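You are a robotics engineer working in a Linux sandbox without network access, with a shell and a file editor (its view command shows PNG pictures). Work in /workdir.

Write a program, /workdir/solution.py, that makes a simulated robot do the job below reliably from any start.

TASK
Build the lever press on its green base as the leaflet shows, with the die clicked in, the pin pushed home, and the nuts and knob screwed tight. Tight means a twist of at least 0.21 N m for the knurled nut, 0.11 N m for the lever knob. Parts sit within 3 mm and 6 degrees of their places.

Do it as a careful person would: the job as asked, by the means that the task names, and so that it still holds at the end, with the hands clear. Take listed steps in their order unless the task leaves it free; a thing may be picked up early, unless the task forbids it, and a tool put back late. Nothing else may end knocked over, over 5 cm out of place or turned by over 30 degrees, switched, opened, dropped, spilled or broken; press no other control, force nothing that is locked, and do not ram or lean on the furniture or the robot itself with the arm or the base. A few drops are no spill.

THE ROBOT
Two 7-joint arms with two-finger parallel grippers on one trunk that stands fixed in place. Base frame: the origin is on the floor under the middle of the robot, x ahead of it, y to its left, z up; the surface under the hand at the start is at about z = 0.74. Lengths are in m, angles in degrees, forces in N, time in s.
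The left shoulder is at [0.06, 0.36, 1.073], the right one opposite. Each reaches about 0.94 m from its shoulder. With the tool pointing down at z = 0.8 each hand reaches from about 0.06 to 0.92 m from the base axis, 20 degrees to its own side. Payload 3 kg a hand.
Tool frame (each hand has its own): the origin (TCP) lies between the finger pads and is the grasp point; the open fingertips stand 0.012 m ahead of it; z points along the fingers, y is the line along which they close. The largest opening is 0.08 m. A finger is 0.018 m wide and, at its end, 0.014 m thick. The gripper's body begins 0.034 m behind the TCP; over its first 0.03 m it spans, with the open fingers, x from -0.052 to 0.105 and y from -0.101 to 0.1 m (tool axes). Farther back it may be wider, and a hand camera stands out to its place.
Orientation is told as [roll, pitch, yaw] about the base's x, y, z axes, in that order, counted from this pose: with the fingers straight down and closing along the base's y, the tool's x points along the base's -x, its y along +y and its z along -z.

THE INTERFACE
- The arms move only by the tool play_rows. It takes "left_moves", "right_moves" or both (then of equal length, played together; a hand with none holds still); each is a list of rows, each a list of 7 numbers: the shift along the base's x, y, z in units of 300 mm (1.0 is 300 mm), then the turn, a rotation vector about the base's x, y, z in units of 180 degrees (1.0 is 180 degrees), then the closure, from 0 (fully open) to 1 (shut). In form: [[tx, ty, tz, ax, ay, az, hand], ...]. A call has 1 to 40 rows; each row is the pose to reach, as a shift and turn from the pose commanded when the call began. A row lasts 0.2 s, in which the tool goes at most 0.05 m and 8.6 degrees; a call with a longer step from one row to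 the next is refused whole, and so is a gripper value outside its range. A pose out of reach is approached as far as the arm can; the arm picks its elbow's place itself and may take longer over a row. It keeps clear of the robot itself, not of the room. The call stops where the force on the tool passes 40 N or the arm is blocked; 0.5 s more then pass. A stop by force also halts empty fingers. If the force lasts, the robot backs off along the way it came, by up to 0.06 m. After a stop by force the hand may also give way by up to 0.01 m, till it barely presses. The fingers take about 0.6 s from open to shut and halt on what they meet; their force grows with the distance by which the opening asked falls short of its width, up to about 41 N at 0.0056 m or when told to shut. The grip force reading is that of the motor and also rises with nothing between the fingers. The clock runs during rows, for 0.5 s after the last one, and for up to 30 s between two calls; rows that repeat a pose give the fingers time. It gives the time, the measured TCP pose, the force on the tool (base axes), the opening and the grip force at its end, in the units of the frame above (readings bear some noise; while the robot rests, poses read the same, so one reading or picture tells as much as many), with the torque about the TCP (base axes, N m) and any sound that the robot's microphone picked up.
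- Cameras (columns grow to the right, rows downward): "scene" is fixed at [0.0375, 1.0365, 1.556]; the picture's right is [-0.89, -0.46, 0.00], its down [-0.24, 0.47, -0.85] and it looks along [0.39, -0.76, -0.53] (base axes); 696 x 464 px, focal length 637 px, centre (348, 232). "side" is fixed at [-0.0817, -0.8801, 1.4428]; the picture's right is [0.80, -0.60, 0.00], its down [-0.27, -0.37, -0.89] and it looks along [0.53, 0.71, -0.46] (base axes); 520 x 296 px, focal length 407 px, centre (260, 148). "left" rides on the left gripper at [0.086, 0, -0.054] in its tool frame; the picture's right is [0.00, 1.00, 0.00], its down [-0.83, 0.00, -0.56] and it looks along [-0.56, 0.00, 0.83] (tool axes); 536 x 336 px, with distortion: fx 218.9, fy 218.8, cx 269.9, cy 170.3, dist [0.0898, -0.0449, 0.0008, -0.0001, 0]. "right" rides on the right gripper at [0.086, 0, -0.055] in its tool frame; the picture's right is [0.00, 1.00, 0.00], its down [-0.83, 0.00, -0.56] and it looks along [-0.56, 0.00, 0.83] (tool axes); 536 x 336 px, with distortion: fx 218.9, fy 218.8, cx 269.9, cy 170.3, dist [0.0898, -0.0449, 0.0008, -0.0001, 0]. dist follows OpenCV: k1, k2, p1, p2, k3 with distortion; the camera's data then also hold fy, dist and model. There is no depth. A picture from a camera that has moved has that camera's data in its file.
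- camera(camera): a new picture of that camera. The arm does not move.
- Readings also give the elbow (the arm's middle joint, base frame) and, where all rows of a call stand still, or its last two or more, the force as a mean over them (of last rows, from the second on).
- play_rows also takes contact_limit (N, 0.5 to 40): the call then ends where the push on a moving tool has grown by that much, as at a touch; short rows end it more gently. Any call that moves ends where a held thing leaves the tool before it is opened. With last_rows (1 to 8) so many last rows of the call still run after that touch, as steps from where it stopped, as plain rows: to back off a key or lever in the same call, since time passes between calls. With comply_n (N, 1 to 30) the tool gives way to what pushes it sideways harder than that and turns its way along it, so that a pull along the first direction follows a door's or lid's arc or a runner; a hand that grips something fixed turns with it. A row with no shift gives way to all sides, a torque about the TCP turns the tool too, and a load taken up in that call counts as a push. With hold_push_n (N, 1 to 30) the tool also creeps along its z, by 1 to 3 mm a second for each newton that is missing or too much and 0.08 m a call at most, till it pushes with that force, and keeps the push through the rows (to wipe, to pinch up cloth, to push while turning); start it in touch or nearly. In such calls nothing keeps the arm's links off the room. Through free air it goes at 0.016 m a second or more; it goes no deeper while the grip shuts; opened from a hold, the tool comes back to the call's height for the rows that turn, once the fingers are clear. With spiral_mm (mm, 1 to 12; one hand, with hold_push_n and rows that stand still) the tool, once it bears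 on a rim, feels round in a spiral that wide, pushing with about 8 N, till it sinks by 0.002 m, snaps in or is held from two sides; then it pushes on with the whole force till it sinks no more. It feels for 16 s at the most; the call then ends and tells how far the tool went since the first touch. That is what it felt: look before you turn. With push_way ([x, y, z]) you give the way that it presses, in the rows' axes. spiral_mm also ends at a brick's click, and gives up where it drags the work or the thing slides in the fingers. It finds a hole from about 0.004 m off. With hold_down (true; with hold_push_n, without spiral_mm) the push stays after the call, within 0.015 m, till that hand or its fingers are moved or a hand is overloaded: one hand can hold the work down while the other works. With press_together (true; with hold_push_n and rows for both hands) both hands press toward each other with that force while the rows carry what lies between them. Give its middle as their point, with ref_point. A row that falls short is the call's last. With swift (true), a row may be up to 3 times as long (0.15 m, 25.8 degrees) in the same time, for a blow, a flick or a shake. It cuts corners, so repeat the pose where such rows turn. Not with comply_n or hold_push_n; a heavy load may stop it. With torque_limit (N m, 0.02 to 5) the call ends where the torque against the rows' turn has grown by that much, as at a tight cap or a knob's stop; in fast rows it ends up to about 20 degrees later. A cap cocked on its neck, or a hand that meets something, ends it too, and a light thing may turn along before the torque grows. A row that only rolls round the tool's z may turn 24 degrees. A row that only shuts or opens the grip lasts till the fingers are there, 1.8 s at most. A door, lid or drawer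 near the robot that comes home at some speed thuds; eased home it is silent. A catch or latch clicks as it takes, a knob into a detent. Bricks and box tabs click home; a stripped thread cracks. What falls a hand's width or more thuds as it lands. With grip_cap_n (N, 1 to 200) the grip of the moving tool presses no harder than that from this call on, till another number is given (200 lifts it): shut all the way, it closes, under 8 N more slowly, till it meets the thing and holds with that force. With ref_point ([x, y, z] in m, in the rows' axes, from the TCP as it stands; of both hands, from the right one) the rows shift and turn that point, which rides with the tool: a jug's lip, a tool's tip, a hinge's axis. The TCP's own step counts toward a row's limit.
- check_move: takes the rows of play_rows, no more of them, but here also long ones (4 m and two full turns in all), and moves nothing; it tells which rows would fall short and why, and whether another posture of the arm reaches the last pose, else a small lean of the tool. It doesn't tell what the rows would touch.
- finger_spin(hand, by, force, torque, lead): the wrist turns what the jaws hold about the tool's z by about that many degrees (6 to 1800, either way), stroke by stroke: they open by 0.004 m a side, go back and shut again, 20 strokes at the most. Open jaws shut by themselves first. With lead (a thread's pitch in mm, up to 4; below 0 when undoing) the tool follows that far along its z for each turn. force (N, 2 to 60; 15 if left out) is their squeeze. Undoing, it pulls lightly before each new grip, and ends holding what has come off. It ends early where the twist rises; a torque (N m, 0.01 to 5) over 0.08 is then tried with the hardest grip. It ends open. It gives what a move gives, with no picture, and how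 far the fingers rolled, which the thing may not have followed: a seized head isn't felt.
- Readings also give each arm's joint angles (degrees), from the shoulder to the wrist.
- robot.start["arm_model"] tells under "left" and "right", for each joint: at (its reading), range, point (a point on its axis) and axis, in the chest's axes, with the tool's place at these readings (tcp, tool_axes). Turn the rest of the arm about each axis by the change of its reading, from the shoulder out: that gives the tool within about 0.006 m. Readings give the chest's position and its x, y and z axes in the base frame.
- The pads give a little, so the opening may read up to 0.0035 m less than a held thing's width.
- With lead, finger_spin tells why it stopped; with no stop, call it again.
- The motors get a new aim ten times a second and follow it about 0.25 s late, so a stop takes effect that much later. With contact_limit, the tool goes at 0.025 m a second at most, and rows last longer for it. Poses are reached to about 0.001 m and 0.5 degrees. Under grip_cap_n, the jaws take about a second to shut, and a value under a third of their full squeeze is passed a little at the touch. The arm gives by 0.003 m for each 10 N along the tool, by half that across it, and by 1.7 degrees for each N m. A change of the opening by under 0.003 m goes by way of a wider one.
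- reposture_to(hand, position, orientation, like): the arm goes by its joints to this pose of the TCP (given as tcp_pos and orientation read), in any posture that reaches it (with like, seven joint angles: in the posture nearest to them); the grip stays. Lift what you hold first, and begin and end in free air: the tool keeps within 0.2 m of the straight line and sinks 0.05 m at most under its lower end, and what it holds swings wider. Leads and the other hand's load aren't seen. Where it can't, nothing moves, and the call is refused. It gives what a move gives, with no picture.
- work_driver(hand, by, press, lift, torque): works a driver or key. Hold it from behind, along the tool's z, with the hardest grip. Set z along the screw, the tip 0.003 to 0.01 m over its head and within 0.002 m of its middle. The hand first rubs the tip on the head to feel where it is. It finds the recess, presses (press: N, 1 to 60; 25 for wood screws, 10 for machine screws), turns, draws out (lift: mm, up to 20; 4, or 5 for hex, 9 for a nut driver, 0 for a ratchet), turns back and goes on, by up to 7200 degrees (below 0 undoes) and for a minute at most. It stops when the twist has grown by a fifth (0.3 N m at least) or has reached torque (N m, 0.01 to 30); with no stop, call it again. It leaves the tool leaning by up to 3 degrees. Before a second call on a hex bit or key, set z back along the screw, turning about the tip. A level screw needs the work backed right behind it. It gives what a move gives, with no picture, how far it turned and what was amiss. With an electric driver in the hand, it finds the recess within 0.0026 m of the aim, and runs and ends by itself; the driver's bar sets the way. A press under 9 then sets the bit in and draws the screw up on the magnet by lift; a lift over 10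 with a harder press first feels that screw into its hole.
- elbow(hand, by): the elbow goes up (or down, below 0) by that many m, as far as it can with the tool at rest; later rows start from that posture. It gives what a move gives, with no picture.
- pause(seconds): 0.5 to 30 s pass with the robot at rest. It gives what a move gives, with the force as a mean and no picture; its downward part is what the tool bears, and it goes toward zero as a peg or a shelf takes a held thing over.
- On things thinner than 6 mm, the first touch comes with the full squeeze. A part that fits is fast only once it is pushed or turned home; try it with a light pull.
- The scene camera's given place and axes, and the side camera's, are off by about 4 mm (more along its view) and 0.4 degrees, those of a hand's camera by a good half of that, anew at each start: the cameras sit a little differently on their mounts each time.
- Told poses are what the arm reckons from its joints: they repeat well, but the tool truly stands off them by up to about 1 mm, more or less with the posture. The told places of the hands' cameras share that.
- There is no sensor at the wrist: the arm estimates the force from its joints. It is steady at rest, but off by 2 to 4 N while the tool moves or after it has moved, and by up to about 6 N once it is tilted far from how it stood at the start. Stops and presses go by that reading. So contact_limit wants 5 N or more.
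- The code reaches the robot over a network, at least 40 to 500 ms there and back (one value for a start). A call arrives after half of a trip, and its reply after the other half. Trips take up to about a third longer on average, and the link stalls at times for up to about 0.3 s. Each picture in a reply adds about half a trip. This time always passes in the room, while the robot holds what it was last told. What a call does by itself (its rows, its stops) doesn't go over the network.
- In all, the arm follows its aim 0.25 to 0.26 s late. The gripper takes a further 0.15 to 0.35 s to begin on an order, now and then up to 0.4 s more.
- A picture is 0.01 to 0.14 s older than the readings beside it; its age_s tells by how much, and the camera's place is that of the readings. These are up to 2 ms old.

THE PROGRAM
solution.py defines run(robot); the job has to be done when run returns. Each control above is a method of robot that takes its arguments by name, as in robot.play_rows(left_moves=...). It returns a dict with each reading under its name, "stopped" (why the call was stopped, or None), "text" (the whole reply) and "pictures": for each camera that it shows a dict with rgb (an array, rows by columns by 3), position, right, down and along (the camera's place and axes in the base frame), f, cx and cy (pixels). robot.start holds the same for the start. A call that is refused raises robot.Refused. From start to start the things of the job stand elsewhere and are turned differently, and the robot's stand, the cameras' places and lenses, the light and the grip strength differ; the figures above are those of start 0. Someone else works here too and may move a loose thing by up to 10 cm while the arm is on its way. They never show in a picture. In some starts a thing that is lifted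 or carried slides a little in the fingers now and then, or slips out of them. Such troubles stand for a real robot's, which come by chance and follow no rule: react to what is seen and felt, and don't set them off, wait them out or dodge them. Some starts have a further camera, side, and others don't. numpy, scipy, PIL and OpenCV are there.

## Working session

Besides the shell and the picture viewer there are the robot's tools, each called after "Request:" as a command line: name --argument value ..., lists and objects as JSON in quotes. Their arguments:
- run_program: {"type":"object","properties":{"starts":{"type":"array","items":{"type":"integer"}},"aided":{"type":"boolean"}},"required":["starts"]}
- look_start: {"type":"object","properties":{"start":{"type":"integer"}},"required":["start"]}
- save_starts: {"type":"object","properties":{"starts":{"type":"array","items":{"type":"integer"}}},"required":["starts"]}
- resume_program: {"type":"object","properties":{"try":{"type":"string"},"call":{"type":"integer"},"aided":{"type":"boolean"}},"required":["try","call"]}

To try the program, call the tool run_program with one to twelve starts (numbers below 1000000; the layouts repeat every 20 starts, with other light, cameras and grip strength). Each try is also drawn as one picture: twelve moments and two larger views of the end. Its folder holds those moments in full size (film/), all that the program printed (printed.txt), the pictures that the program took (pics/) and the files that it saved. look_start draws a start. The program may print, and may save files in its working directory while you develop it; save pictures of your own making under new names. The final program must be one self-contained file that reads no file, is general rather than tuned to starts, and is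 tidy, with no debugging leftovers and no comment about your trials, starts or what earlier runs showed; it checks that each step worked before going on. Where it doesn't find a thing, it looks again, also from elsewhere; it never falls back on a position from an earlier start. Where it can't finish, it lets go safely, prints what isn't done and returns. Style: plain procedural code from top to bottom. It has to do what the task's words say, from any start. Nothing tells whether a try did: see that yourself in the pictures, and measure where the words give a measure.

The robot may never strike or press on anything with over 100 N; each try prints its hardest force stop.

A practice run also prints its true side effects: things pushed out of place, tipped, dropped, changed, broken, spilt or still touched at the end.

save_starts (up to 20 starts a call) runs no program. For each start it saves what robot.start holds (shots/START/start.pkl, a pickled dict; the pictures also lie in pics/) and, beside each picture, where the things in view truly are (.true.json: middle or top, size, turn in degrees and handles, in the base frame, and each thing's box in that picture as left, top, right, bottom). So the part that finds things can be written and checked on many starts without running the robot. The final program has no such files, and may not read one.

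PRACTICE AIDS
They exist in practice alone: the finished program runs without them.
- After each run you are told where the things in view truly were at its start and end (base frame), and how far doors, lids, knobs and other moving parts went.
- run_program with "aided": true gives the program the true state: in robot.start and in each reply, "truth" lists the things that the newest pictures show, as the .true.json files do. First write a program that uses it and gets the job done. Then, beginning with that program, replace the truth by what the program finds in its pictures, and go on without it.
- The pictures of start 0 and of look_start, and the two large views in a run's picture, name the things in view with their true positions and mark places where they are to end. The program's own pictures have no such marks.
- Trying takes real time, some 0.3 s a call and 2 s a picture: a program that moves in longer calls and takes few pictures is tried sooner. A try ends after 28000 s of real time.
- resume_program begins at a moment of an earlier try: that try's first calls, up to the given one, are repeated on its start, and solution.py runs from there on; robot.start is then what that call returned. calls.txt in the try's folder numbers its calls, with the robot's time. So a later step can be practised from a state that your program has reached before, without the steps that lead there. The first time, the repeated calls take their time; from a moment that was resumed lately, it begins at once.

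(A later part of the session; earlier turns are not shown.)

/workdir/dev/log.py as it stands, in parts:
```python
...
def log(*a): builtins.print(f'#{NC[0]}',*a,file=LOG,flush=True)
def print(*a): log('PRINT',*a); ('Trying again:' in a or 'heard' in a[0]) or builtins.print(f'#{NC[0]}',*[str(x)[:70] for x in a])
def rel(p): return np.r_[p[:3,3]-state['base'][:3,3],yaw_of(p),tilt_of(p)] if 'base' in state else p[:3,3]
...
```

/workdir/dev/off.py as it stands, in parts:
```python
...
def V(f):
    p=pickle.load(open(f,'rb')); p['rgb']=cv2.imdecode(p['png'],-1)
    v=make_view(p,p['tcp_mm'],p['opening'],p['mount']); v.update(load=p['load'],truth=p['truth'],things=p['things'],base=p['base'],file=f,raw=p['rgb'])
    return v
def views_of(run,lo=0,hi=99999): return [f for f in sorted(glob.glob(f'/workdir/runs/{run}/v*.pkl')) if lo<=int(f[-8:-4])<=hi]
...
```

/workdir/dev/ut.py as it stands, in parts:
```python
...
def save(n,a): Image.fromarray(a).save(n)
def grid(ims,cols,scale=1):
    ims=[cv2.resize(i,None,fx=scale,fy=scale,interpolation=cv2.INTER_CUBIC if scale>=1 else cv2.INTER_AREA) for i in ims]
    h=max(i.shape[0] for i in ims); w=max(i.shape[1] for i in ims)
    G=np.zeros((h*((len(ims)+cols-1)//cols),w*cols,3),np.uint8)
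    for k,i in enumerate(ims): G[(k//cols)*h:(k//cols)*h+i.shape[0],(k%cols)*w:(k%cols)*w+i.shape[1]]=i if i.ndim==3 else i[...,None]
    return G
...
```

Request:
run_program --starts '[60,61,63,66,70,71,72,73]' --aided true

```text
start 60: the program ran to its end; ended at 1557 s after 909 calls; force stops 0; side effects: none; picture: runs/022_start60/film.png
truly, at the start (base frame, m): spring seat middle [0.776, 0.102, 0.744], turned -143.0 degrees; return spring middle [0.511, 0.308, 0.757], turned 117.0 degrees; rubber buffer middle [0.734, -0.003, 0.746], turned -145.0 degrees; thick washer middle [0.475, -0.102, 0.76], turned -79.0 degrees; spring seat middle [0.53, 0.254, 0.744], turned -9.0 degrees; return spring middle [0.725, 0.373, 0.757], turned 179.0 degrees; rubber buffer middle [0.681, 0.397, 0.746], turned -180.0 degrees; thick washer middle [0.484, -0.151, 0.76], turned -79.0 degrees; slide bar middle [0.617, 0.288, 0.747], turned -89.0 degrees; punch middle [0.455, 0.135, 0.78], turned -103.0 degrees; press bridge middle [0.61, -0.068, 0.765], turned -13.0 degrees; press lever middle [0.66, -0.229, 0.75], turned -97.0 degrees; pivot pin middle [0.474, 0.045, 0.747], turned -114.0 degrees; nest die middle [0.698, 0.278, 0.75], turned -127.0 degrees; knurled nut middle [0.542, -0.203, 0.748], turned 175.0 degrees; knurled nut middle [0.55, 0.102, 0.748], turned 132.0 degrees
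truly, at the end (base frame, m): spring seat middle [0.645, 0.042, 0.758], turned 96.0 degrees; return spring middle [0.645, 0.042, 0.779], turned 91.0 degrees; rubber buffer middle [0.646, 0.042, 0.816], turned -91.0 degrees; thick washer middle [0.644, 0.042, 0.839], turned -70.0 degrees; spring seat middle [0.645, 0.138, 0.758], turned -13.0 degrees; return spring middle [0.644, 0.138, 0.779], turned 148.0 degrees; rubber buffer middle [0.645, 0.138, 0.816], turned 154.0 degrees; thick washer middle [0.644, 0.138, 0.839], turned -40.0 degrees; slide bar middle [0.645, 0.09, 0.803], turned -90.0 degrees; punch middle [0.645, 0.09, 0.82], turned -109.0 degrees; press bridge middle [0.659, 0.09, 0.848], turned -90.0 degrees; press lever middle [0.633, 0.091, 0.864], turned -91.0 degrees; pivot pin middle [0.678, 0.081, 0.861], turned 168.0 degrees; nest die middle [0.645, 0.09, 0.758], turned -150.0 degrees; knurled nut middle [0.645, 0.138, 0.85], turned 111.0 degrees; knurled nut middle [0.645, 0.042, 0.85], turned 61.0 degrees
#909 The press is built.

start 61: the program ran to its end; ended at 3047 s after 1344 calls; force stops 0; side effects: none; picture: runs/022_start61/film.png
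truly, at the start (base frame, m): spring seat middle [0.473, 0.119, 0.744], turned -130.0 degrees; return spring middle [0.366, 0.157, 0.757], turned -108.0 degrees; rubber buffer middle [0.458, 0.03, 0.746], turned -56.0 degrees; thick washer middle [0.395, -0.07, 0.76], turned -64.0 degrees; spring seat middle [0.643, 0.161, 0.744], turned -162.0 degrees; return spring middle [0.715, 0.142, 0.757], turned 129.0 degrees; rubber buffer middle [0.576, 0.349, 0.746], turned 78.0 degrees; thick washer middle [0.417, -0.115, 0.76], turned -64.0 degrees; slide bar middle [0.679, 0.286, 0.747], turned 14.0 degrees; punch middle [0.518, 0.213, 0.78], turned -73.0 degrees; press bridge middle [0.687, -0.176, 0.765], turned -176.0 degrees; press lever middle [0.557, -0.299, 0.75], turned -87.0 degrees; pivot pin middle [0.409, 0.093, 0.747], turned -111.0 degrees; nest die middle [0.422, 0.267, 0.75], turned 154.0 degrees; knurled nut middle [0.679, -0.071, 0.748], turned -161.0 degrees; knurled nut middle [0.39, -0.267, 0.748], turned 7.0 degrees
truly, at the end (base frame, m): spring seat middle [0.595, -0.008, 0.758], turned 158.0 degrees; return spring middle [0.595, 0.087, 0.779], turned -110.0 degrees; rubber buffer middle [0.595, -0.008, 0.816], turned -43.0 degrees; thick washer middle [0.594, 0.088, 0.839], turned -46.0 degrees; spring seat middle [0.595, 0.088, 0.758], turned -132.0 degrees; return spring middle [0.595, -0.009, 0.779], turned 12.0 degrees; rubber buffer middle [0.595, 0.088, 0.816], turned 71.0 degrees; thick washer middle [0.594, -0.008, 0.839], turned -119.0 degrees; slide bar middle [0.595, 0.04, 0.803], turned -90.0 degrees; punch middle [0.595, 0.04, 0.82], turned -86.0 degrees; press bridge middle [0.61, 0.039, 0.848], turned -90.0 degrees;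 press lever middle [0.579, -0.027, 0.761], turned 90.0 degrees; pivot pin middle [0.592, -0.122, 0.747], turned -109.0 degrees; nest die middle [0.595, 0.04, 0.758], turned 124.0 degrees; knurled nut middle [0.595, -0.008, 0.85], turned 134.0 degrees; knurled nut middle [0.595, 0.088, 0.85], turned -57.0 degrees
#1344 Stopped: no hand can get at the lever. Not fitted: lever, pin, knob

start 63: the program ran to its end; ended at 3788 s after 1810 calls; force stops 0; side effects: none; picture: runs/022_start63/film.png
truly, at the start (base frame, m): spring seat middle [0.658, 0.371, 0.744], turned -65.0 degrees; return spring middle [0.709, 0.314, 0.757], turned -123.0 degrees; rubber buffer middle [0.5, 0.235, 0.746], turned 23.0 degrees; thick washer middle [0.509, -0.061, 0.76], turned -89.0 degrees; spring seat middle [0.509, 0.429, 0.744], turned 58.0 degrees; return spring middle [0.44, 0.183, 0.757], turned 20.0 degrees; rubber buffer middle [0.773, 0.412, 0.746], turned 108.0 degrees; thick washer middle [0.51, -0.111, 0.76], turned -89.0 degrees; slide bar middle [0.606, 0.24, 0.747], turned -77.0 degrees; punch middle [0.495, 0.177, 0.78], turned -107.0 degrees; press bridge middle [0.597, -0.143, 0.765], turned -90.0 degrees; press lever middle [0.435, -0.027, 0.75], turned -171.0 degrees; pivot pin middle [0.523, -0.001, 0.747], turned -115.0 degrees; nest die middle [0.548, 0.104, 0.75], turned -67.0 degrees; knurled nut middle [0.504, 0.289, 0.748], turned 145.0 degrees; knurled nut middle [0.696, -0.064, 0.748], turned -54.0 degrees
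truly, at the end (base frame, m): spring seat middle [0.645, 0.138, 0.758], turned -64.0 degrees; return spring middle [0.644, 0.138, 0.779], turned -153.0 degrees; rubber buffer middle [0.646, 0.138, 0.816], turned 58.0 degrees; thick washer middle [0.644, 0.138, 0.839], turned -85.0 degrees; spring seat middle [0.645, 0.042, 0.758], turned 95.0 degrees; return spring middle [0.645, 0.042, 0.779], turned 36.0 degrees; rubber buffer middle [0.645, 0.042, 0.816], turned 147.0 degrees; thick washer middle [0.644, 0.042, 0.839], turned -91.0 degrees; slide bar middle [0.645, 0.091, 0.803], turned -90.0 degrees; punch middle [0.645, 0.09, 0.82], turned -113.0 degrees; press bridge middle [0.659, 0.09, 0.848], turned -90.0 degrees; press lever middle [0.633, 0.09, 0.864], turned -90.0 degrees; pivot pin middle [0.668, 0.036, 0.761], turned 151.0 degrees; nest die middle [0.645, 0.09, 0.758], turned -52.0 degrees; knurled nut middle [0.645, 0.138, 0.85], turned 59.0 degrees; knurled nut middle [0.645, 0.042, 0.85], turned -92.0 degrees
#1810 Stopped: no hand can get at the pin. Not fitted: pin, knob

start 66: the program ran to its end; ended at 2106 s after 1098 calls; force stops 0; side effects: none; picture: runs/022_start66/film.png
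truly, at the start (base frame, m): spring seat middle [0.431, 0.187, 0.744], turned 62.0 degrees; return spring middle [0.547, 0.319, 0.757], turned 147.0 degrees; rubber buffer middle [0.567, 0.245, 0.746], turned -95.0 degrees; thick washer middle [0.572, -0.013, 0.76], turned -56.0 degrees; spring seat middle [0.766, 0.209, 0.744], turned -2.0 degrees; return spring middle [0.572, 0.395, 0.757], turned -53.0 degrees; rubber buffer middle [0.695, 0.231, 0.746], turned -20.0 degrees; thick washer middle [0.6, -0.054, 0.76], turned -56.0 degrees; slide bar middle [0.637, 0.286, 0.747], turned -96.0 degrees; punch middle [0.438, 0.082, 0.78], turned -100.0 degrees; press bridge middle [0.744, -0.164, 0.765], turned 103.0 degrees; press lever middle [0.545, -0.204, 0.75], turned 68.0 degrees; pivot pin middle [0.514, 0.093, 0.747], turned -78.0 degrees; nest die middle [0.475, 0.332, 0.75], turned -82.0 degrees; knurled nut middle [0.757, -0.052, 0.748], turned -94.0 degrees; knurled nut middle [0.432, -0.082, 0.748], turned 62.0 degrees
truly, at the end (base frame, m): spring seat middle [0.645, 0.138, 0.758], turned 56.0 degrees; return spring middle [0.645, 0.043, 0.779], turned 79.0 degrees; rubber buffer middle [0.645, 0.042, 0.816], turned 93.0 degrees; thick washer middle [0.644, 0.042, 0.839], turned -74.0 degrees; spring seat middle [0.645, 0.042, 0.758], turned 72.0 degrees; return spring middle [0.645, 0.138, 0.779], turned -83.0 degrees; rubber buffer middle [0.645, 0.138, 0.816], turned -5.0 degrees; slide bar middle [0.645, 0.091, 0.803], turned -90.0 degrees; punch middle [0.645, 0.091, 0.82], turned -101.0 degrees; press bridge middle [0.659, 0.09, 0.848], turned -90.0 degrees; press lever middle [0.633, 0.091, 0.864], turned -91.0 degrees; pivot pin middle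 [0.678, 0.081, 0.861], turned 166.0 degrees; nest die middle [0.645, 0.09, 0.758], turned -106.0 degrees; knurled nut middle [0.645, 0.138, 0.85], turned -100.0 degrees; knurled nut middle [0.645, 0.042, 0.85], turned -66.0 degrees; lever knob middle [0.562, 0.092, 0.884], turned 167.0 degrees
#1098 The press is built.

start 70: the program ran to its end; ended at 2417 s after 1200 calls; force stops 0; side effects: none; picture: runs/022_start70/film.png
truly, at the start (base frame, m): spring seat middle [0.569, 0.047, 0.744], turned -95.0 degrees; return spring middle [0.541, 0.224, 0.757], turned 158.0 degrees; rubber buffer middle [0.485, -0.036, 0.746], turned -120.0 degrees; thick washer middle [0.362, -0.037, 0.76], turned -89.0 degrees; spring seat middle [0.571, 0.168, 0.744], turned -34.0 degrees; return spring middle [0.285, 0.361, 0.757], turned 147.0 degrees; rubber buffer middle [0.363, 0.347, 0.746], turned 2.0 degrees; thick washer middle [0.363, -0.087, 0.76], turned -89.0 degrees; slide bar middle [0.467, 0.294, 0.747], turned -83.0 degrees; punch middle [0.401, 0.18, 0.78], turned -88.0 degrees; press bridge middle [0.594, -0.069, 0.765], turned -95.0 degrees; press lever middle [0.47, -0.214, 0.75], turned 33.0 degrees; pivot pin middle [0.328, 0.024, 0.747], turned -86.0 degrees; nest die middle [0.372, 0.266, 0.75], turned -77.0 degrees; knurled nut middle [0.403, 0.114, 0.748], turned -173.0 degrees; knurled nut middle [0.645, 0.129, 0.748], turned -72.0 degrees
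truly, at the end (base frame, m): spring seat middle [0.495, 0.042, 0.758], turned 144.0 degrees; return spring middle [0.495, 0.139, 0.779], turned 162.0 degrees; rubber buffer middle [0.495, 0.139, 0.816], turned -114.0 degrees; thick washer middle [0.494, 0.138, 0.839], turned -71.0 degrees; spring seat middle [0.495, 0.138, 0.758], turned -69.0 degrees; return spring middle [0.495, 0.042, 0.779], turned 149.0 degrees; rubber buffer middle [0.495, 0.042, 0.816], turned -11.0 degrees; thick washer middle [0.494, 0.042, 0.839], turned -101.0 degrees; slide bar middle [0.495, 0.09, 0.803], turned -90.0 degrees; punch middle [0.495, 0.09, 0.82], turned -94.0 degrees; press bridge middle [0.509, 0.09, 0.848], turned -90.0 degrees; press lever middle [0.484, 0.09, 0.864], turned -90.0 degrees; pivot pin middle [0.528, 0.082, 0.861], turned -2.0 degrees; nest die middle [0.495, 0.09, 0.758], turned -89.0 degrees; knurled nut middle [0.495, 0.138, 0.85], turned 160.0 degrees; knurled nut middle [0.495, 0.042, 0.85], turned -81.0 degrees
#1200 The press is built.

start 71: the program ran to its end; ended at 2079 s after 1096 calls; force stops 0; side effects: none; picture: runs/022_start71/film.png
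truly, at the start (base frame, m): spring seat middle [0.481, 0.28, 0.744], turned 172.0 degrees; return spring middle [0.555, 0.279, 0.757], turned 70.0 degrees; rubber buffer middle [0.543, 0.135, 0.746], turned -130.0 degrees; thick washer middle [0.549, -0.064, 0.76], turned -124.0 degrees; spring seat middle [0.706, 0.246, 0.744], turned -89.0 degrees; return spring middle [0.577, 0.213, 0.757], turned 21.0 degrees; rubber buffer middle [0.593, 0.422, 0.746], turned 87.0 degrees; thick washer middle [0.521, -0.105, 0.76], turned -124.0 degrees; slide bar middle [0.737, 0.336, 0.747], turned -43.0 degrees; punch middle [0.627, 0.281, 0.78], turned -94.0 degrees; press bridge middle [0.761, -0.107, 0.765], turned 157.0 degrees; press lever middle [0.582, -0.193, 0.75], turned 84.0 degrees; pivot pin middle [0.543, 0.035, 0.747], turned -103.0 degrees; nest die middle [0.493, 0.495, 0.75], turned 30.0 degrees; knurled nut middle [0.79, 0.203, 0.748], turned -101.0 degrees; knurled nut middle [0.639, -0.076, 0.748], turned 123.0 degrees
truly, at the end (base frame, m): spring seat middle [0.695, 0.188, 0.758], turned 149.0 degrees; return spring middle [0.695, 0.188, 0.779], turned 66.0 degrees; rubber buffer middle [0.695, 0.092, 0.816], turned -116.0 degrees; thick washer middle [0.694, 0.188, 0.839], turned -111.0 degrees; spring seat middle [0.695, 0.092, 0.758], turned -62.0 degrees; return spring middle [0.696, 0.092, 0.779], turned 45.0 degrees; rubber buffer middle [0.695, 0.188, 0.816], turned 69.0 degrees; thick washer middle [0.694, 0.092, 0.839], turned -138.0 degrees; slide bar middle [0.695, 0.14, 0.803], turned -90.0 degrees; punch middle [0.695, 0.14, 0.82], turned -112.0 degrees; press bridge middle [0.709, 0.14, 0.848], turned -90.0 degrees; press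 lever middle [0.582, -0.193, 0.75], turned 84.0 degrees; pivot pin middle [0.543, 0.035, 0.747], turned -103.0 degrees; nest die middle [0.695, 0.14, 0.758], turned -12.0 degrees; knurled nut middle [0.757, 0.15, 0.748], turned -87.0 degrees; knurled nut middle [0.695, 0.188, 0.85], turned 68.0 degrees
#1096 Stopped: no hand can get at the nut. Not fitted: nut, lever, pin, knob

start 72: the program ran to its end; ended at 1810 s after 995 calls; force stops 1, the hardest at 47 N; side effects: none; picture: runs/022_start72/film.png
truly, at the start (base frame, m): spring seat middle [0.586, -0.092, 0.744], turned 29.0 degrees; return spring middle [0.814, 0.135, 0.757], turned 168.0 degrees; rubber buffer middle [0.485, 0.42, 0.746], turned 19.0 degrees; thick washer middle [0.519, -0.047, 0.76], turned -85.0 degrees; spring seat middle [0.644, 0.279, 0.744], turned 81.0 degrees; return spring middle [0.669, 0.319, 0.757], turned 16.0 degrees; rubber buffer middle [0.689, 0.252, 0.746], turned -60.0 degrees; thick washer middle [0.524, -0.096, 0.76], turned -85.0 degrees; slide bar middle [0.858, 0.383, 0.747], turned 12.0 degrees; punch middle [0.57, 0.22, 0.78], turned -93.0 degrees; press bridge middle [0.786, -0.045, 0.765], turned 46.0 degrees; press lever middle [0.63, -0.19, 0.75], turned 109.0 degrees; pivot pin middle [0.588, 0.013, 0.747], turned -92.0 degrees; nest die middle [0.486, 0.319, 0.75], turned 148.0 degrees; knurled nut middle [0.573, 0.141, 0.748], turned -50.0 degrees; knurled nut middle [0.476, 0.104, 0.748], turned 100.0 degrees
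truly, at the end (base frame, m): spring seat middle [0.695, 0.138, 0.758], turned 4.0 degrees; return spring middle [0.694, 0.138, 0.779], turned 138.0 degrees; rubber buffer middle [0.696, 0.042, 0.816], turned 10.0 degrees; thick washer middle [0.694, 0.138, 0.839], turned -71.0 degrees; spring seat middle [0.695, 0.042, 0.758], turned 45.0 degrees; return spring middle [0.694, 0.042, 0.779], turned -129.0 degrees; rubber buffer middle [0.695, 0.137, 0.816], turned -72.0 degrees; thick washer middle [0.694, 0.042, 0.839], turned -74.0 degrees; slide bar middle [0.696, 0.09, 0.803], turned -90.0 degrees; punch middle [0.695, 0.09, 0.82], turned -104.0 degrees; press bridge middle [0.709, 0.091, 0.848], turned -90.0 degrees; press lever middle [0.683, 0.091, 0.864], turned -90.0 degrees; pivot pin middle [0.728, 0.082, 0.861], turned 166.0 degrees; nest die middle [0.695, 0.09, 0.758], turned 124.0 degrees; knurled nut middle [0.695, 0.138, 0.85], turned -123.0 degrees; knurled nut middle [0.695, 0.042, 0.85], turned -84.0 degrees
#995 The press is built.

start 73: the program ran to its end; ended at 3222 s after 1202 calls; force stops 0; side effects: none; picture: runs/022_start73/film.png
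truly, at the start (base frame, m): spring seat middle [0.754, 0.178, 0.744], turned 102.0 degrees; return spring middle [0.748, 0.42, 0.757], turned -173.0 degrees; rubber buffer middle [0.507, 0.221, 0.746], turned -147.0 degrees; thick washer middle [0.563, -0.049, 0.76], turned -114.0 degrees; spring seat middle [0.697, 0.133, 0.744], turned -85.0 degrees; return spring middle [0.461, 0.353, 0.757], turned 138.0 degrees; rubber buffer middle [0.697, 0.247, 0.746], turned -126.0 degrees; thick washer middle [0.543, -0.095, 0.76], turned -114.0 degrees; slide bar middle [0.515, 0.428, 0.747], turned 17.0 degrees; punch middle [0.39, 0.109, 0.78], turned -69.0 degrees; press bridge middle [0.714, 0.008, 0.765], turned -176.0 degrees; press lever middle [0.686, -0.179, 0.75], turned -50.0 degrees; pivot pin middle [0.473, 0.147, 0.747], turned -89.0 degrees; nest die middle [0.38, 0.431, 0.75], turned 113.0 degrees; knurled nut middle [0.417, 0.256, 0.748], turned -82.0 degrees; knurled nut middle [0.387, 0.053, 0.748], turned 0.0 degrees
truly, at the end (base frame, m): spring seat middle [0.595, 0.092, 0.758], turned 61.0 degrees; return spring middle [0.595, 0.189, 0.779], turned 145.0 degrees; rubber buffer middle [0.595, 0.092, 0.816], turned -57.0 degrees; thick washer middle [0.594, 0.188, 0.839], turned -96.0 degrees; spring seat middle [0.595, 0.188, 0.758], turned -126.0 degrees; return spring middle [0.595, 0.093, 0.779], turned 138.0 degrees; rubber buffer middle [0.595, 0.188, 0.816], turned -147.0 degrees; thick washer middle [0.594, 0.092, 0.839], turned -102.0 degrees; slide bar middle [0.595, 0.14, 0.803], turned -90.0 degrees; punch middle [0.595, 0.14, 0.82], turned 98.0 degrees; press bridge middle [0.609, 0.14, 0.848], turned -90.0 degrees; press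 lever middle [0.614, 0.03, 0.75], turned -77.0 degrees; pivot pin middle [0.471, 0.034, 0.747], turned -92.0 degrees; nest die middle [0.595, 0.14, 0.758], turned 77.0 degrees; knurled nut middle [0.595, 0.092, 0.85], turned -114.0 degrees; knurled nut middle [0.595, 0.188, 0.85], turned -43.0 degrees
#1202 Stopped: no hand can get at the lever. Not fitted: lever, pin, knob
```

```bash
cd /workdir; for d in runs/022_start*; do echo "== $d"; grep -E "PRINT|FUMBLE|SLID|LIES|RELAY|REFUSED|Error|left the tool|out of reach|passed|blocked" $d/log.txt | grep -v "slipped out\|heard" | sed -E 's/  +/ /g; s/array//g; s/ put .*//; s/ F \[.*\] Mz/ Mz/; s/Trying again: //; s/[0-9] views at \[[^]]*\] //; s/ near .*//; s/\.[0-9]([] ,])/\1/g; s/\. / /g; s/[()]//g; s/\[\[.*//' | cut -c1-110; done
```

```text
== runs/022_start60
#128 FUMBLE seat [ 43 -28 107 -38 180 ]
#165 LIES seat score 0.87 [ 69, -14, 4 ], [-0., 0.], 0 
#237 FUMBLE bar [-63 77 86 -89 179]
#274 LIES bar score 0.96 [-75 , 96 , 7], [0, 0 ], 0 
#375 FUMBLE bridge [ -38 -149 56 38 179]
#412 LIES bridge score 0.86 [ -68 , -155, 25], [45, 0 ], 0 
#480 LIES washer score 0.81 [-169 , -191, 20], [0., 0.], 0 
#534 FUMBLE nut [-60 41 132 -36 180 ]
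#571 LIES nut score 0.84 [-71, 39, 8], [0., 0.], 0 
#663 play l 20 {} t 1119 [-119 3 48] [0, -0, -33] Mz -0.14 w 0 20 stopped in row 8 left hand: the held thing l
#699 LIES nut score 0.84 [-104, 1, 8], [-0., 0.], 0 
#909 PRINT The press is built.
== runs/022_start61
#113 FUMBLE seat [-40 58 132 -44 180 ]
#150 LIES seat score 0.87 [-36, 58 , 18], [-0., 0.], 0 
#205 FUMBLE spring [ 52 59 141 -57 179]
#242 LIES spring score 0.56 [142, 5 , 8], [-27, 90 ], 1 
#265 PLAN spring left RELAY cost 19 pick [134 9 14 -27 174 ]
#306 LIES spring score 0.50 [-200, -28, 9], [120, 90 ], 1 
#345 FUMBLE bar [ 80 152 31 -63 180 ]
#382 LIES bar score 0.95 [102, 194, 7], [-145, 0 ], 0 
#414 FUMBLE buffer [ -5 119 52 -36 179]
#451 LIES buffer score 0.91 [ -8, 171, 6], [0., 0.], 0 
#477 PRINT the buffer is not where it was seen
#513 LIES buffer score 0.92 [-106, 51, 6], [0., 0.], 0 
#608 FUMBLE washer [ -44 -103 75 -79 180 ]
#646 LIES washer score 0.87 [ -74, -131, 2], [0., 0.], 0 
#678 play l 15 {} t 1205 [-120 -199 32] [0, 0, -60] Mz 0.15 w 0 29 stopped in row 11 left hand: the held thing
#717 LIES nut score 0.85 [-161, -255, 8], [-0., 0.], 0 
#884 PLAN pin right RELAY cost 15 pick [-193 36 13 69 180 ]
#911 FUMBLE lever [ -0 -28 157 0 180 ]
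#951 LIES lever score 0.44 [-14, -64, 23], [119, 180 ], 2 
#951 PRINT no hand can get at the lever
#977 LIES lever score 0.46 [-21, -46 , 24], [-150, 90 ], 2 
#977 PRINT no hand can get at the lever
#1003 LIES lever score 0.45 [-14, -65 , 22], [119, 180 ], 2 
#1003 PRINT no hand can get at the lever
#1029 LIES lever score 0.44 [-14, -65, 23], [120., 180.], 2 
#1029 PRINT no hand can get at the lever
#1055 LIES lever score 0.46 [-23 , -43, 24 ], [-150, 90 ], 2 
#1055 PRINT no hand can get at the lever
#1081 LIES lever score 0.45 [-14, -64, 23 ], [119, 180 ], 2 
#1081 PRINT no hand can get at the lever
#1107 LIES lever score 0.45 [-21, -46, 24], [-150, 90 ], 2 
#1107 PRINT no hand can get at the lever
#1133 LIES lever score 0.46 [-14, -64, 22], [119, 180 ], 2 
#1133 PRINT no hand can get at the lever
#1159 LIES lever score 0.43 [-14, -65, 23], [120, 180 ], 2 
#1159 PRINT no hand can get at the lever
#1185 LIES lever score 0.44 [-28, -46, 23], [29, 90 ], 2 
#1185 PRINT no hand can get at the lever
#1211 LIES lever score 0.46 [-14, -65 , 23], [119, 180 ], 2 
#1211 PRINT no hand can get at the lever
#1237 LIES lever score 0.45 [-23, -43, 24 ], [-150, 90 ], 2 
#1237 PRINT no hand can get at the lever
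#1263 LIES lever score 0.44 [-14, -65, 23], [119, 180 ], 2 
#1263 PRINT no hand can get at the lever
#1289 LIES lever score 0.45 [-14, -65, 23 ], [119, 180 ], 2 
#1289 PRINT no hand can get at the lever
#1315 LIES lever score 0.46 [-21, -45, 24 ], [-150, 90 ], 2 
#1315 PRINT no hand can get at the lever
#1341 LIES lever score 0.45 [-14, -65, 23 ], [119, 180 ], 2 
#1341 PRINT no hand can get at the lever
#1344 PRINT Stopped: no hand can get at the lever Not fitted: lever, pin, knob
== runs/022_start63
#86 FUMBLE die [ 0 -0 105 -58 179]
#123 LIES die score 0.39 [193, 176 , 11], [93, 90 ], 1 
#135 LIES die score 0.40 [193, 175, 11], [92, 90 ], 1 
#146 PRINT the right hand fell short of its goal
#179 LIES die score 0.77 [-28, 2, 24], [-0., 0.], 0 
#233 FUMBLE seat [-118 218 52 -34 180 ]
#270 LIES seat score 0.86 [-121, 234, 3], [0., 0.], 0 
#346 FUMBLE bar [-11 43 134 -86 179]
#383 LIES bar score 0.96 [-97, 50, 7], [7, 0 ], 0 
#384 PLAN bar left RELAY cost 26 pick [-94 29 19 -85 155]
#433 FUMBLE buffer [ 20 90 132 -28 180 ]
#470 LIES buffer score 0.91 [ 32, 108, 6], [-0., 0.], 0 
#789 FUMBLE pin [ 35 -63 154 89 168 ]
#827 LIES pin score 0.40 [ 24, -55, 21 ], [-36, 0 ], 0 
#840 LIES pin score 0.57 [ 23, -54, 21], [-30, 0 ], 0 
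#840 PRINT no hand can get at the pin
#866 LIES pin score 0.39 [ 25, -56, 21 ], [-38, 0 ], 0 
#879 LIES pin score 0.32 [-131 , -450, 7], [-180., 0.], 0 
#892 LIES pin score 0.59 [ 23, -54 , 21], [-28, 0 ], 0 
#892 PRINT no hand can get at the pin
#918 LIES pin score 0.40 [ 25, -56 , 21 ], [-38, 0 ], 0 
#931 LIES pin score 0.58 [ 22, -54, 21], [-28, 0 ], 0 
#931 PRINT no hand can get at the pin
#957 LIES pin score 0.40 [ 25, -56, 21 ], [-38, 0 ], 0 
#970 LIES pin score 0.33 [-101, -412, 7], [-74, 0 ], 0 
#983 LIES pin score 0.56 [ 23, -54, 21], [-29, 0 ], 0 
#983 PRINT no hand can get at the pin
#1009 LIES pin score 0.38 [ 26 , -56, 21 ], [-39, 0 ], 0 
#1023 LIES pin score 0.35 [-131, -450, 6], [-179, 0 ], 0 
#1036 LIES pin score 0.58 [ 23 , -53, 21], [-29, 0 ], 0 
#1036 PRINT no hand can get at the pin
#1062 LIES pin score 0.40 [ 25, -55, 21 ], [-38, 0 ], 0 
#1075 LIES pin score 0.31 [-101, -412, 7], [-75, 0 ], 0 
#1089 LIES pin score 0.57 [ 22, -54, 21], [-29, 0 ], 0 
#1089 PRINT no hand can get at the pin
#1115 LIES pin score 0.39 [ 25, -56, 21 ], [-38, 0 ], 0 
#1128 LIES pin score 0.58 [ 22, -54, 21 ], [-28, 0 ], 0 
#1128 PRINT no hand can get at the pin
#1154 LIES pin score 0.40 [ 25, -56, 21 ], [-39., 0.], 0 
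#1167 LIES pin score 0.57 [ 23 , -54, 21 ], [-29, 0 ], 0 
#1167 PRINT no hand can get at the pin
#1193 LIES pin score 0.36 [ 26, -56, 21 ], [-38, 0 ], 0 
#1207 LIES pin score 0.33 [-101, -412, 7 ], [-73, 0 ], 0 
#1220 LIES pin score 0.58 [ 23, -53, 21 ], [-28, 0 ], 0 
#1220 PRINT no hand can get at the pin
#1246 LIES pin score 0.38 [ 25, -56, 21 ], [-37, 0 ], 0 
#1259 LIES pin score 0.33 [-100, -412, 7 ], [-74., 0.], 0 
#1272 LIES pin score 0.34 [ -87, -410, 7], [83, 0 ], 0 
#1304 LIES pin score 0.27 [ 177, -177 , 7 ], [11, 0 ], 0 
#1316 LIES pin score 0.30 [ 199, -234, 7 ], [-103, 0 ], 0 
#1328 LIES pin score 0.17 [ 255, -243, 7 ], [80, 0 ], 0 
#1359 LIES pin score 0.64 [ 23, -54, 21], [-31, 0 ], 0 
#1359 PRINT no hand can get at the pin
#1385 LIES pin score 0.39 [ 25, -56, 21 ], [-39, 0 ], 0 
#1399 LIES pin score 0.33 [-101, -412, 7 ], [-73, 0 ], 0 
#1412 LIES pin score 0.61 [ 22, -54, 21], [-29, 0 ], 0 
#1412 PRINT no hand can get at the pin
#1438 LIES pin score 0.39 [ 25, -56 , 21 ], [-38, 0 ], 0 
#1454 LIES pin score 0.33 [-131, -450, 6], [-179, 0 ], 0 
#1467 LIES pin score 0.59 [ 23 , -54, 21], [-29, 0 ], 0 
#1467 PRINT no hand can get at the pin
#1493 LIES pin score 0.40 [ 25, -56, 21 ], [-38, 0 ], 0 
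#1506 LIES pin score 0.34 [-101, -411, 7 ], [-75, 0 ], 0 
#1519 LIES pin score 0.55 [ 22, -54, 21], [-29., 0.], 0 
#1519 PRINT no hand can get at the pin
#1545 LIES pin score 0.40 [ 25, -56, 21 ], [-38, 0 ], 0 
#1558 LIES pin score 0.36 [ -85 , -410, 6], [85., 0.], 0 
#1571 LIES pin score 0.19 [215, -66, 21], [-25, 0 ], 0 
#1605 LIES pin score 0.30 [ 199, -234, 7], [-102, 0 ], 0 
#1618 LIES pin score 0.28 [ 176, -182, 7 ], [11, 0 ], 0 
#1630 LIES pin score 0.25 [ 194, -236, 16], [82, 34], 3 
#1661 LIES pin score 0.67 [ 23, -54, 21], [-30, 0 ], 0 
#1661 PRINT no hand can get at the pin
#1687 LIES pin score 0.37 [ 25, -56, 21 ], [-38, 0 ], 0 
#1702 LIES pin score 0.34 [-101, -412, 7], [-74, 0 ], 0 
#1715 LIES pin score 0.58 [ 22, -54, 21], [-29., 0.], 0 
#1715 PRINT no hand can get at the pin
#1741 LIES pin score 0.41 [ 25, -56, 21 ], [-38, 0 ], 0 
#1754 LIES pin score 0.59 [ 23 , -54, 21], [-29, 0 ], 0 
#1754 PRINT no hand can get at the pin
#1780 LIES pin score 0.38 [ 25 , -55, 21 ], [-38., 0.], 0 
#1793 LIES pin score 0.37 [ -83, -410, 7 ], [85, 0 ], 0 
#1806 LIES pin score 0.59 [ 22, -54, 21], [-29, 0 ], 0 
#1806 PRINT no hand can get at the pin
#1810 PRINT Stopped: no hand can get at the pin Not fitted: pin, knob
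== runs/022_start66
#109 FUMBLE seat [ 60 83 129 -25 180 ]
#146 LIES seat score 0.79 [61, 86, 3], [0., 0.], 0 
#222 FUMBLE spring [-34 -7 86 -61 179]
#259 LIES spring score 0.68 [-75, 39, 17], [0, 0 ], 0 
#291 FUMBLE bar [ -3 170 40 -92 179]
#328 LIES bar score 0.94 [ -3, 182, 6], [-3., 0.], 0 
#362 FUMBLE buffer [ 0 47 133 -46 179]
#399 LIES buffer score 0.88 [ 7, 307 , 10], [-77., 90.], 1 
#411 play l 15 {} t 750 [ 13 98 111 ] [0, -0, -52] Mz -0.13 w 0 26 stopped in row 13 left hand: the held thing
#448 LIES buffer score 0.91 [ 23 , 132, 6], [0., 0.], 0 
#471 PLAN buffer left RELAY cost 15 pick [ 5 313 16 103 132 ]
#481 SLID buffer [-0 -0 0 0 0]
#513 LIES buffer score 0.90 [-66, 139, 6], [-0., 0.], 0 
#632 FUMBLE nut [-49 -2 137 -45 179]
#669 LIES nut score 0.79 [-63, -15, 7], [0., 0.], 0 
#681 play r 20 {} t 1259 [ 106 -139 41] [-0, -0, 55] Mz 0 w 0 21 stopped in row 10 right hand: the held thing 
#718 LIES nut score 0.87 [ 114, -150 , 8], [0., 0.], 0 
#803 PLAN nut left RELAY cost 12 pick [-63 -15 16 2 168 ]
#900 PLAN pin left RELAY cost 20 pick [-127 -14 13 -77 180 ]
#973 FUMBLE knob [-134 -49 158 -64 180 ]
#1010 LIES knob score 0.90 [-135, -51, 17], [0., 0.], 0 [] 8 s
#1098 PRINT The press is built.
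== runs/022_start70
#112 FUMBLE seat [ 71 60 86 -27 179]
#150 LIES seat score 0.79 [70, 60, 3], [-0., 0.], 0 
#157 PRINT the seat is not where it was seen
#193 LIES seat score 0.78 [122, 143, 3], [-0., 0.], 0 
#272 FUMBLE spring [-183 231 42 72 180 ]
#310 LIES spring score 0.70 [-192, 260 , 17], [0, 0 ], 0 
#325 play r 13 {} t 591 [-52 -40 122] [0, -0, 63] Mz 0.03 w 0 28 stopped in row 9 right hand: the held thing l
#362 LIES spring score 0.68 [-90, -31, 17], [0, 0 ], 0 
#395 play l 16 {} t 724 [-12 95 135 ] [0, 0, -86] Mz 0 w 0 28 stopped in row 13 left hand: the held thing left
#432 LIES bar score 0.94 [-20, 158, 7], [5, 0 ], 0 
#486 FUMBLE buffer [-56 82 98 63 179]
#525 LIES buffer score 0.87 [-75, 126, 6], [-0, 0 ], 0 
#527 PLAN buffer right RELAY cost 18 pick [-75 126 15 67 168 ]
#540 SLID buffer [ 1 -0 -7 -0 0 ]
#567 LIES buffer score 0.93 [ -51 , -139, 6], [-0., 0.], 0 
#679 FUMBLE nut [ 0 47 156 -45 180 ]
#724 LIES nut score 0.77 [-61, 52, 8], [-0., 0.], 0 
#726 PLAN nut right RELAY cost 14 pick [-92 24 17 2 180 ]
#823 PRINT no hand can get at the nut
#847 LIES nut score 0.77 [-61, 52, 8], [-0., 0.], 0 
#847 PRINT no hand can get at the nut
#873 LIES nut score 0.75 [-61, 52, 8], [0., 0.], 0 
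#873 PRINT no hand can get at the nut
#899 LIES nut score 0.75 [-59, 52, 10], [165, 24], 3 
#901 PLAN nut right RELAY cost 25 pick [-62 52 20 -13 163]
#1031 FUMBLE pin [-54 -72 125 91 173]
#1073 LIES pin score 0.70 [-97, -59, 6], [3, 0 ], 0 
#1074 PLAN pin left RELAY cost 25 pick [-96 -78 16 -86 144 ]
#1200 PRINT The press is built.
== runs/022_start71
#109 FUMBLE seat [-192 96 29 -39 180 ]
#146 LIES seat score 0.80 [-208, 105, 4], [0., 0.], 0 
#280 FUMBLE buffer [-145 -13 29 -43 180 ]
#317 LIES buffer score 0.91 [-152 , -5, 6], [-0., 0.], 0 
#359 PLAN bridge right RELAY cost 3 pick [ 59 -264 40 67 180 ]
#386 FUMBLE bridge [-91 16 80 -28 179]
#423 LIES bridge score 0.84 [-106, 24, 25], [-28, 0 ], 0 
#454 FUMBLE washer [-189 -73 49 -60 180 ]
#491 LIES washer score 0.85 [-198, -91, 2], [0., 0.], 0 
#624 FUMBLE nut [ 27 -16 161 -97 179]
#662 LIES nut score 0.22 [ 257, -411, 7], [0., 0.], 0 
#675 LIES nut score 0.76 [62, 9, 8], [-0., 0.], 0 
#675 PRINT no hand can get at the nut
#701 LIES nut score 0.75 [62, 9, 8 ], [-0., 0.], 0 
#701 PRINT no hand can get at the nut
#727 LIES nut score 0.78 [62, 10 , 7], [-0., 0.], 0 
#727 PRINT no hand can get at the nut
#753 LIES nut score 0.79 [62, 9, 8], [-0., 0.], 0 
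#753 PRINT no hand can get at the nut
#779 LIES nut score 0.76 [62, 9, 7], [-0., 0.], 0 
#779 PRINT no hand can get at the nut
#805 LIES nut score 0.75 [62, 9, 8], [-0., 0.], 0 
#805 PRINT no hand can get at the nut
#831 LIES nut score 0.76 [62, 9, 7], [-0., 0.], 0 
#831 PRINT no hand can get at the nut
#857 LIES nut score 0.76 [62, 9, 8], [-0., 0.], 0 
#857 PRINT no hand can get at the nut
#883 LIES nut score 0.79 [62, 9, 8], [-0., 0.], 0 
#883 PRINT no hand can get at the nut
#909 LIES nut score 0.77 [62, 9, 8], [-0., 0.], 0 
#909 PRINT no hand can get at the nut
#935 LIES nut score 0.80 [62, 9, 8], [-0., 0.], 0 
#935 PRINT no hand can get at the nut
#963 LIES nut score 0.75 [62, 9, 8 ], [-0., 0.], 0 
#963 PRINT no hand can get at the nut
#989 LIES nut score 0.79 [62, 9, 8], [-0., 0.], 0 
#989 PRINT no hand can get at the nut
#1015 LIES nut score 0.77 [62, 9, 8 ], [-0., 0.], 0 
#1015 PRINT no hand can get at the nut
#1041 LIES nut score 0.81 [62, 10, 8 ], [-0., 0.], 0 
#1041 PRINT no hand can get at the nut
#1067 LIES nut score 0.77 [62, 10 , 8 ], [-0., 0.], 0 
#1067 PRINT no hand can get at the nut
#1093 LIES nut score 0.78 [62, 10 , 8], [-0., 0.], 0 
#1093 PRINT no hand can get at the nut
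#1096 PRINT Stopped: no hand can get at the nut Not fitted: nut, lever, pin, knob
== runs/022_start72
#152 FUMBLE spring [ 0 47 146 -58 179]
#189 LIES spring score 0.53 [-83, 178, 9], [108., 90.], 1 
#232 PLAN bar left RELAY cost 7 pick [142 289 15 11 180 ]
#242 FUMBLE bar [ 51 290 32 -6 179]
#270 LIES bar score 0.95 [116, 291, 7], [-88, 0 ], 0 
#275 PRINT the bar is not where it was seen
#310 LIES bar score 0.95 [ 87, 209, 7], [-91, 0 ], 0 
#364 FUMBLE buffer [-83 179 52 -36 179]
#401 LIES buffer score 0.92 [-104, 215, 6], [0, 0 ], 0 
#445 PLAN bridge right RELAY cost 6 pick [ 77 -122 40 136 180 ]
#517 FUMBLE washer [ 0 -47 126 49 179]
#556 LIES washer score 0.85 [ -28, -106, 2], [0., 0.], 0 
#561 play r 2 {} t 950 [ -25 -102 49] [-2, -2, 92] Mz -0.02 w 34 0 stopped in row 2 right hand: the force on t
#561 PRINT the right hand was stopped
#700 FUMBLE nut [ -0 -48 137 -82 179]
#808 FUMBLE lever [-121 -253 29 77 180 ]
#845 LIES lever score 0.75 [-111, -254 , 10 ], [-116, 0 ], 0 
#868 PLAN pin right RELAY cost 20 pick [-108 -95 14 87 174 ]
#995 PRINT The press is built.
== runs/022_start73
#182 PLAN pin right RELAY cost 24 pick [-121 -12 16 91 144 ]
#194 FUMBLE pin [-124 -167 79 90 144]
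#223 LIES pin score 0.74 [-123, -105, 7], [-0, 0 ], 0 
#256 SLID buffer [-0 0 1 0 -0]
#275 FUMBLE buffer [-24 -11 113 -44 179]
#312 LIES buffer score 0.24 [-120, -100, 11 ], [-179, 90 ], 1 
#325 LIES buffer score 0.29 [ 265, -147, 10], [84, 90 ], 1 
#338 LIES buffer score 0.32 [53, 44, 24], [177, 90 ], 1 
#368 LIES buffer score 0.85 [-242, 105, 11], [-123., 90.], 1 
#369 PLAN buffer left RELAY cost 18 pick [-238 111 16 57 132 ]
#410 LIES buffer score 0.91 [-28, 140, 6], [0., 0.], 0 
#442 FUMBLE punch [-45 -7 136 -51 179]
#479 LIES punch score 0.65 [-100, -8 , 7], [179, 90 ], 1 
#744 FUMBLE lever [ 36 -111 126 14 179]
#782 LIES lever score 0.72 [ 19, -108, 11 ], [13, 0 ], 0 
#782 PRINT no hand can get at the lever
#808 LIES lever score 0.71 [ 19, -108, 10], [13, 0 ], 0 
#808 PRINT no hand can get at the lever
#834 LIES lever score 0.72 [ 19, -108, 11 ], [13, 0 ], 0 
#834 PRINT no hand can get at the lever
#860 LIES lever score 0.72 [ 19, -108, 10], [13, 0 ], 0 
#860 PRINT no hand can get at the lever
#886 LIES lever score 0.72 [ 19, -108, 11 ], [13, 0 ], 0 
#886 PRINT no hand can get at the lever
#912 LIES lever score 0.72 [ 19, -108, 10], [13, 0 ], 0 
#912 PRINT no hand can get at the lever
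#938 LIES lever score 0.72 [ 19, -108, 11 ], [13, 0 ], 0 
#938 PRINT no hand can get at the lever
#964 LIES lever score 0.72 [ 19, -108, 10], [13, 0 ], 0 
#964 PRINT no hand can get at the lever
#990 LIES lever score 0.72 [ 19, -108, 11 ], [13, 0 ], 0 
#990 PRINT no hand can get at the lever
#1016 LIES lever score 0.71 [ 19, -108, 11], [13, 0 ], 0 
#1016 PRINT no hand can get at the lever
#1042 LIES lever score 0.72 [ 19, -108, 11 ], [13, 0 ], 0 
#1042 PRINT no hand can get at the lever
#1068 LIES lever score 0.71 [ 19, -108, 10], [13, 0 ], 0 
#1068 PRINT no hand can get at the lever
#1094 LIES lever score 0.71 [ 19, -108, 11 ], [13, 0 ], 0 
#1094 PRINT no hand can get at the lever
#1120 LIES lever score 0.72 [ 19, -108, 11 ], [13, 0 ], 0 
#1120 PRINT no hand can get at the lever
#1146 LIES lever score 0.72 [ 19, -108, 11], [13, 0 ], 0 
#1146 PRINT no hand can get at the lever
#1172 LIES lever score 0.71 [ 19, -108, 10], [13, 0 ], 0 
#1172 PRINT no hand can get at the lever
#1198 LIES lever score 0.72 [ 19, -108, 11 ], [13, 0 ], 0 
#1198 PRINT no hand can get at the lever
#1202 PRINT Stopped: no hand can get at the lever Not fitted: lever, pin, knob
```

```bash
cd /workdir; python - <<'E'
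exec(open('/workdir/dev/off.py').read())
ims=[]
for run,hi in (('022_start61',951),('022_start63',840),('022_start71',675),('022_start73',782),('022_start72',556)):
    fs=views_of(run,hi-12,hi)[-4:]
    ims+=[np.ascontiguousarray(V(f)['raw'][::-1,::-1][60:300,118:418]) for f in fs]
save('v/a.png',grid(ims,4))
E
```

```text
(no output)
```

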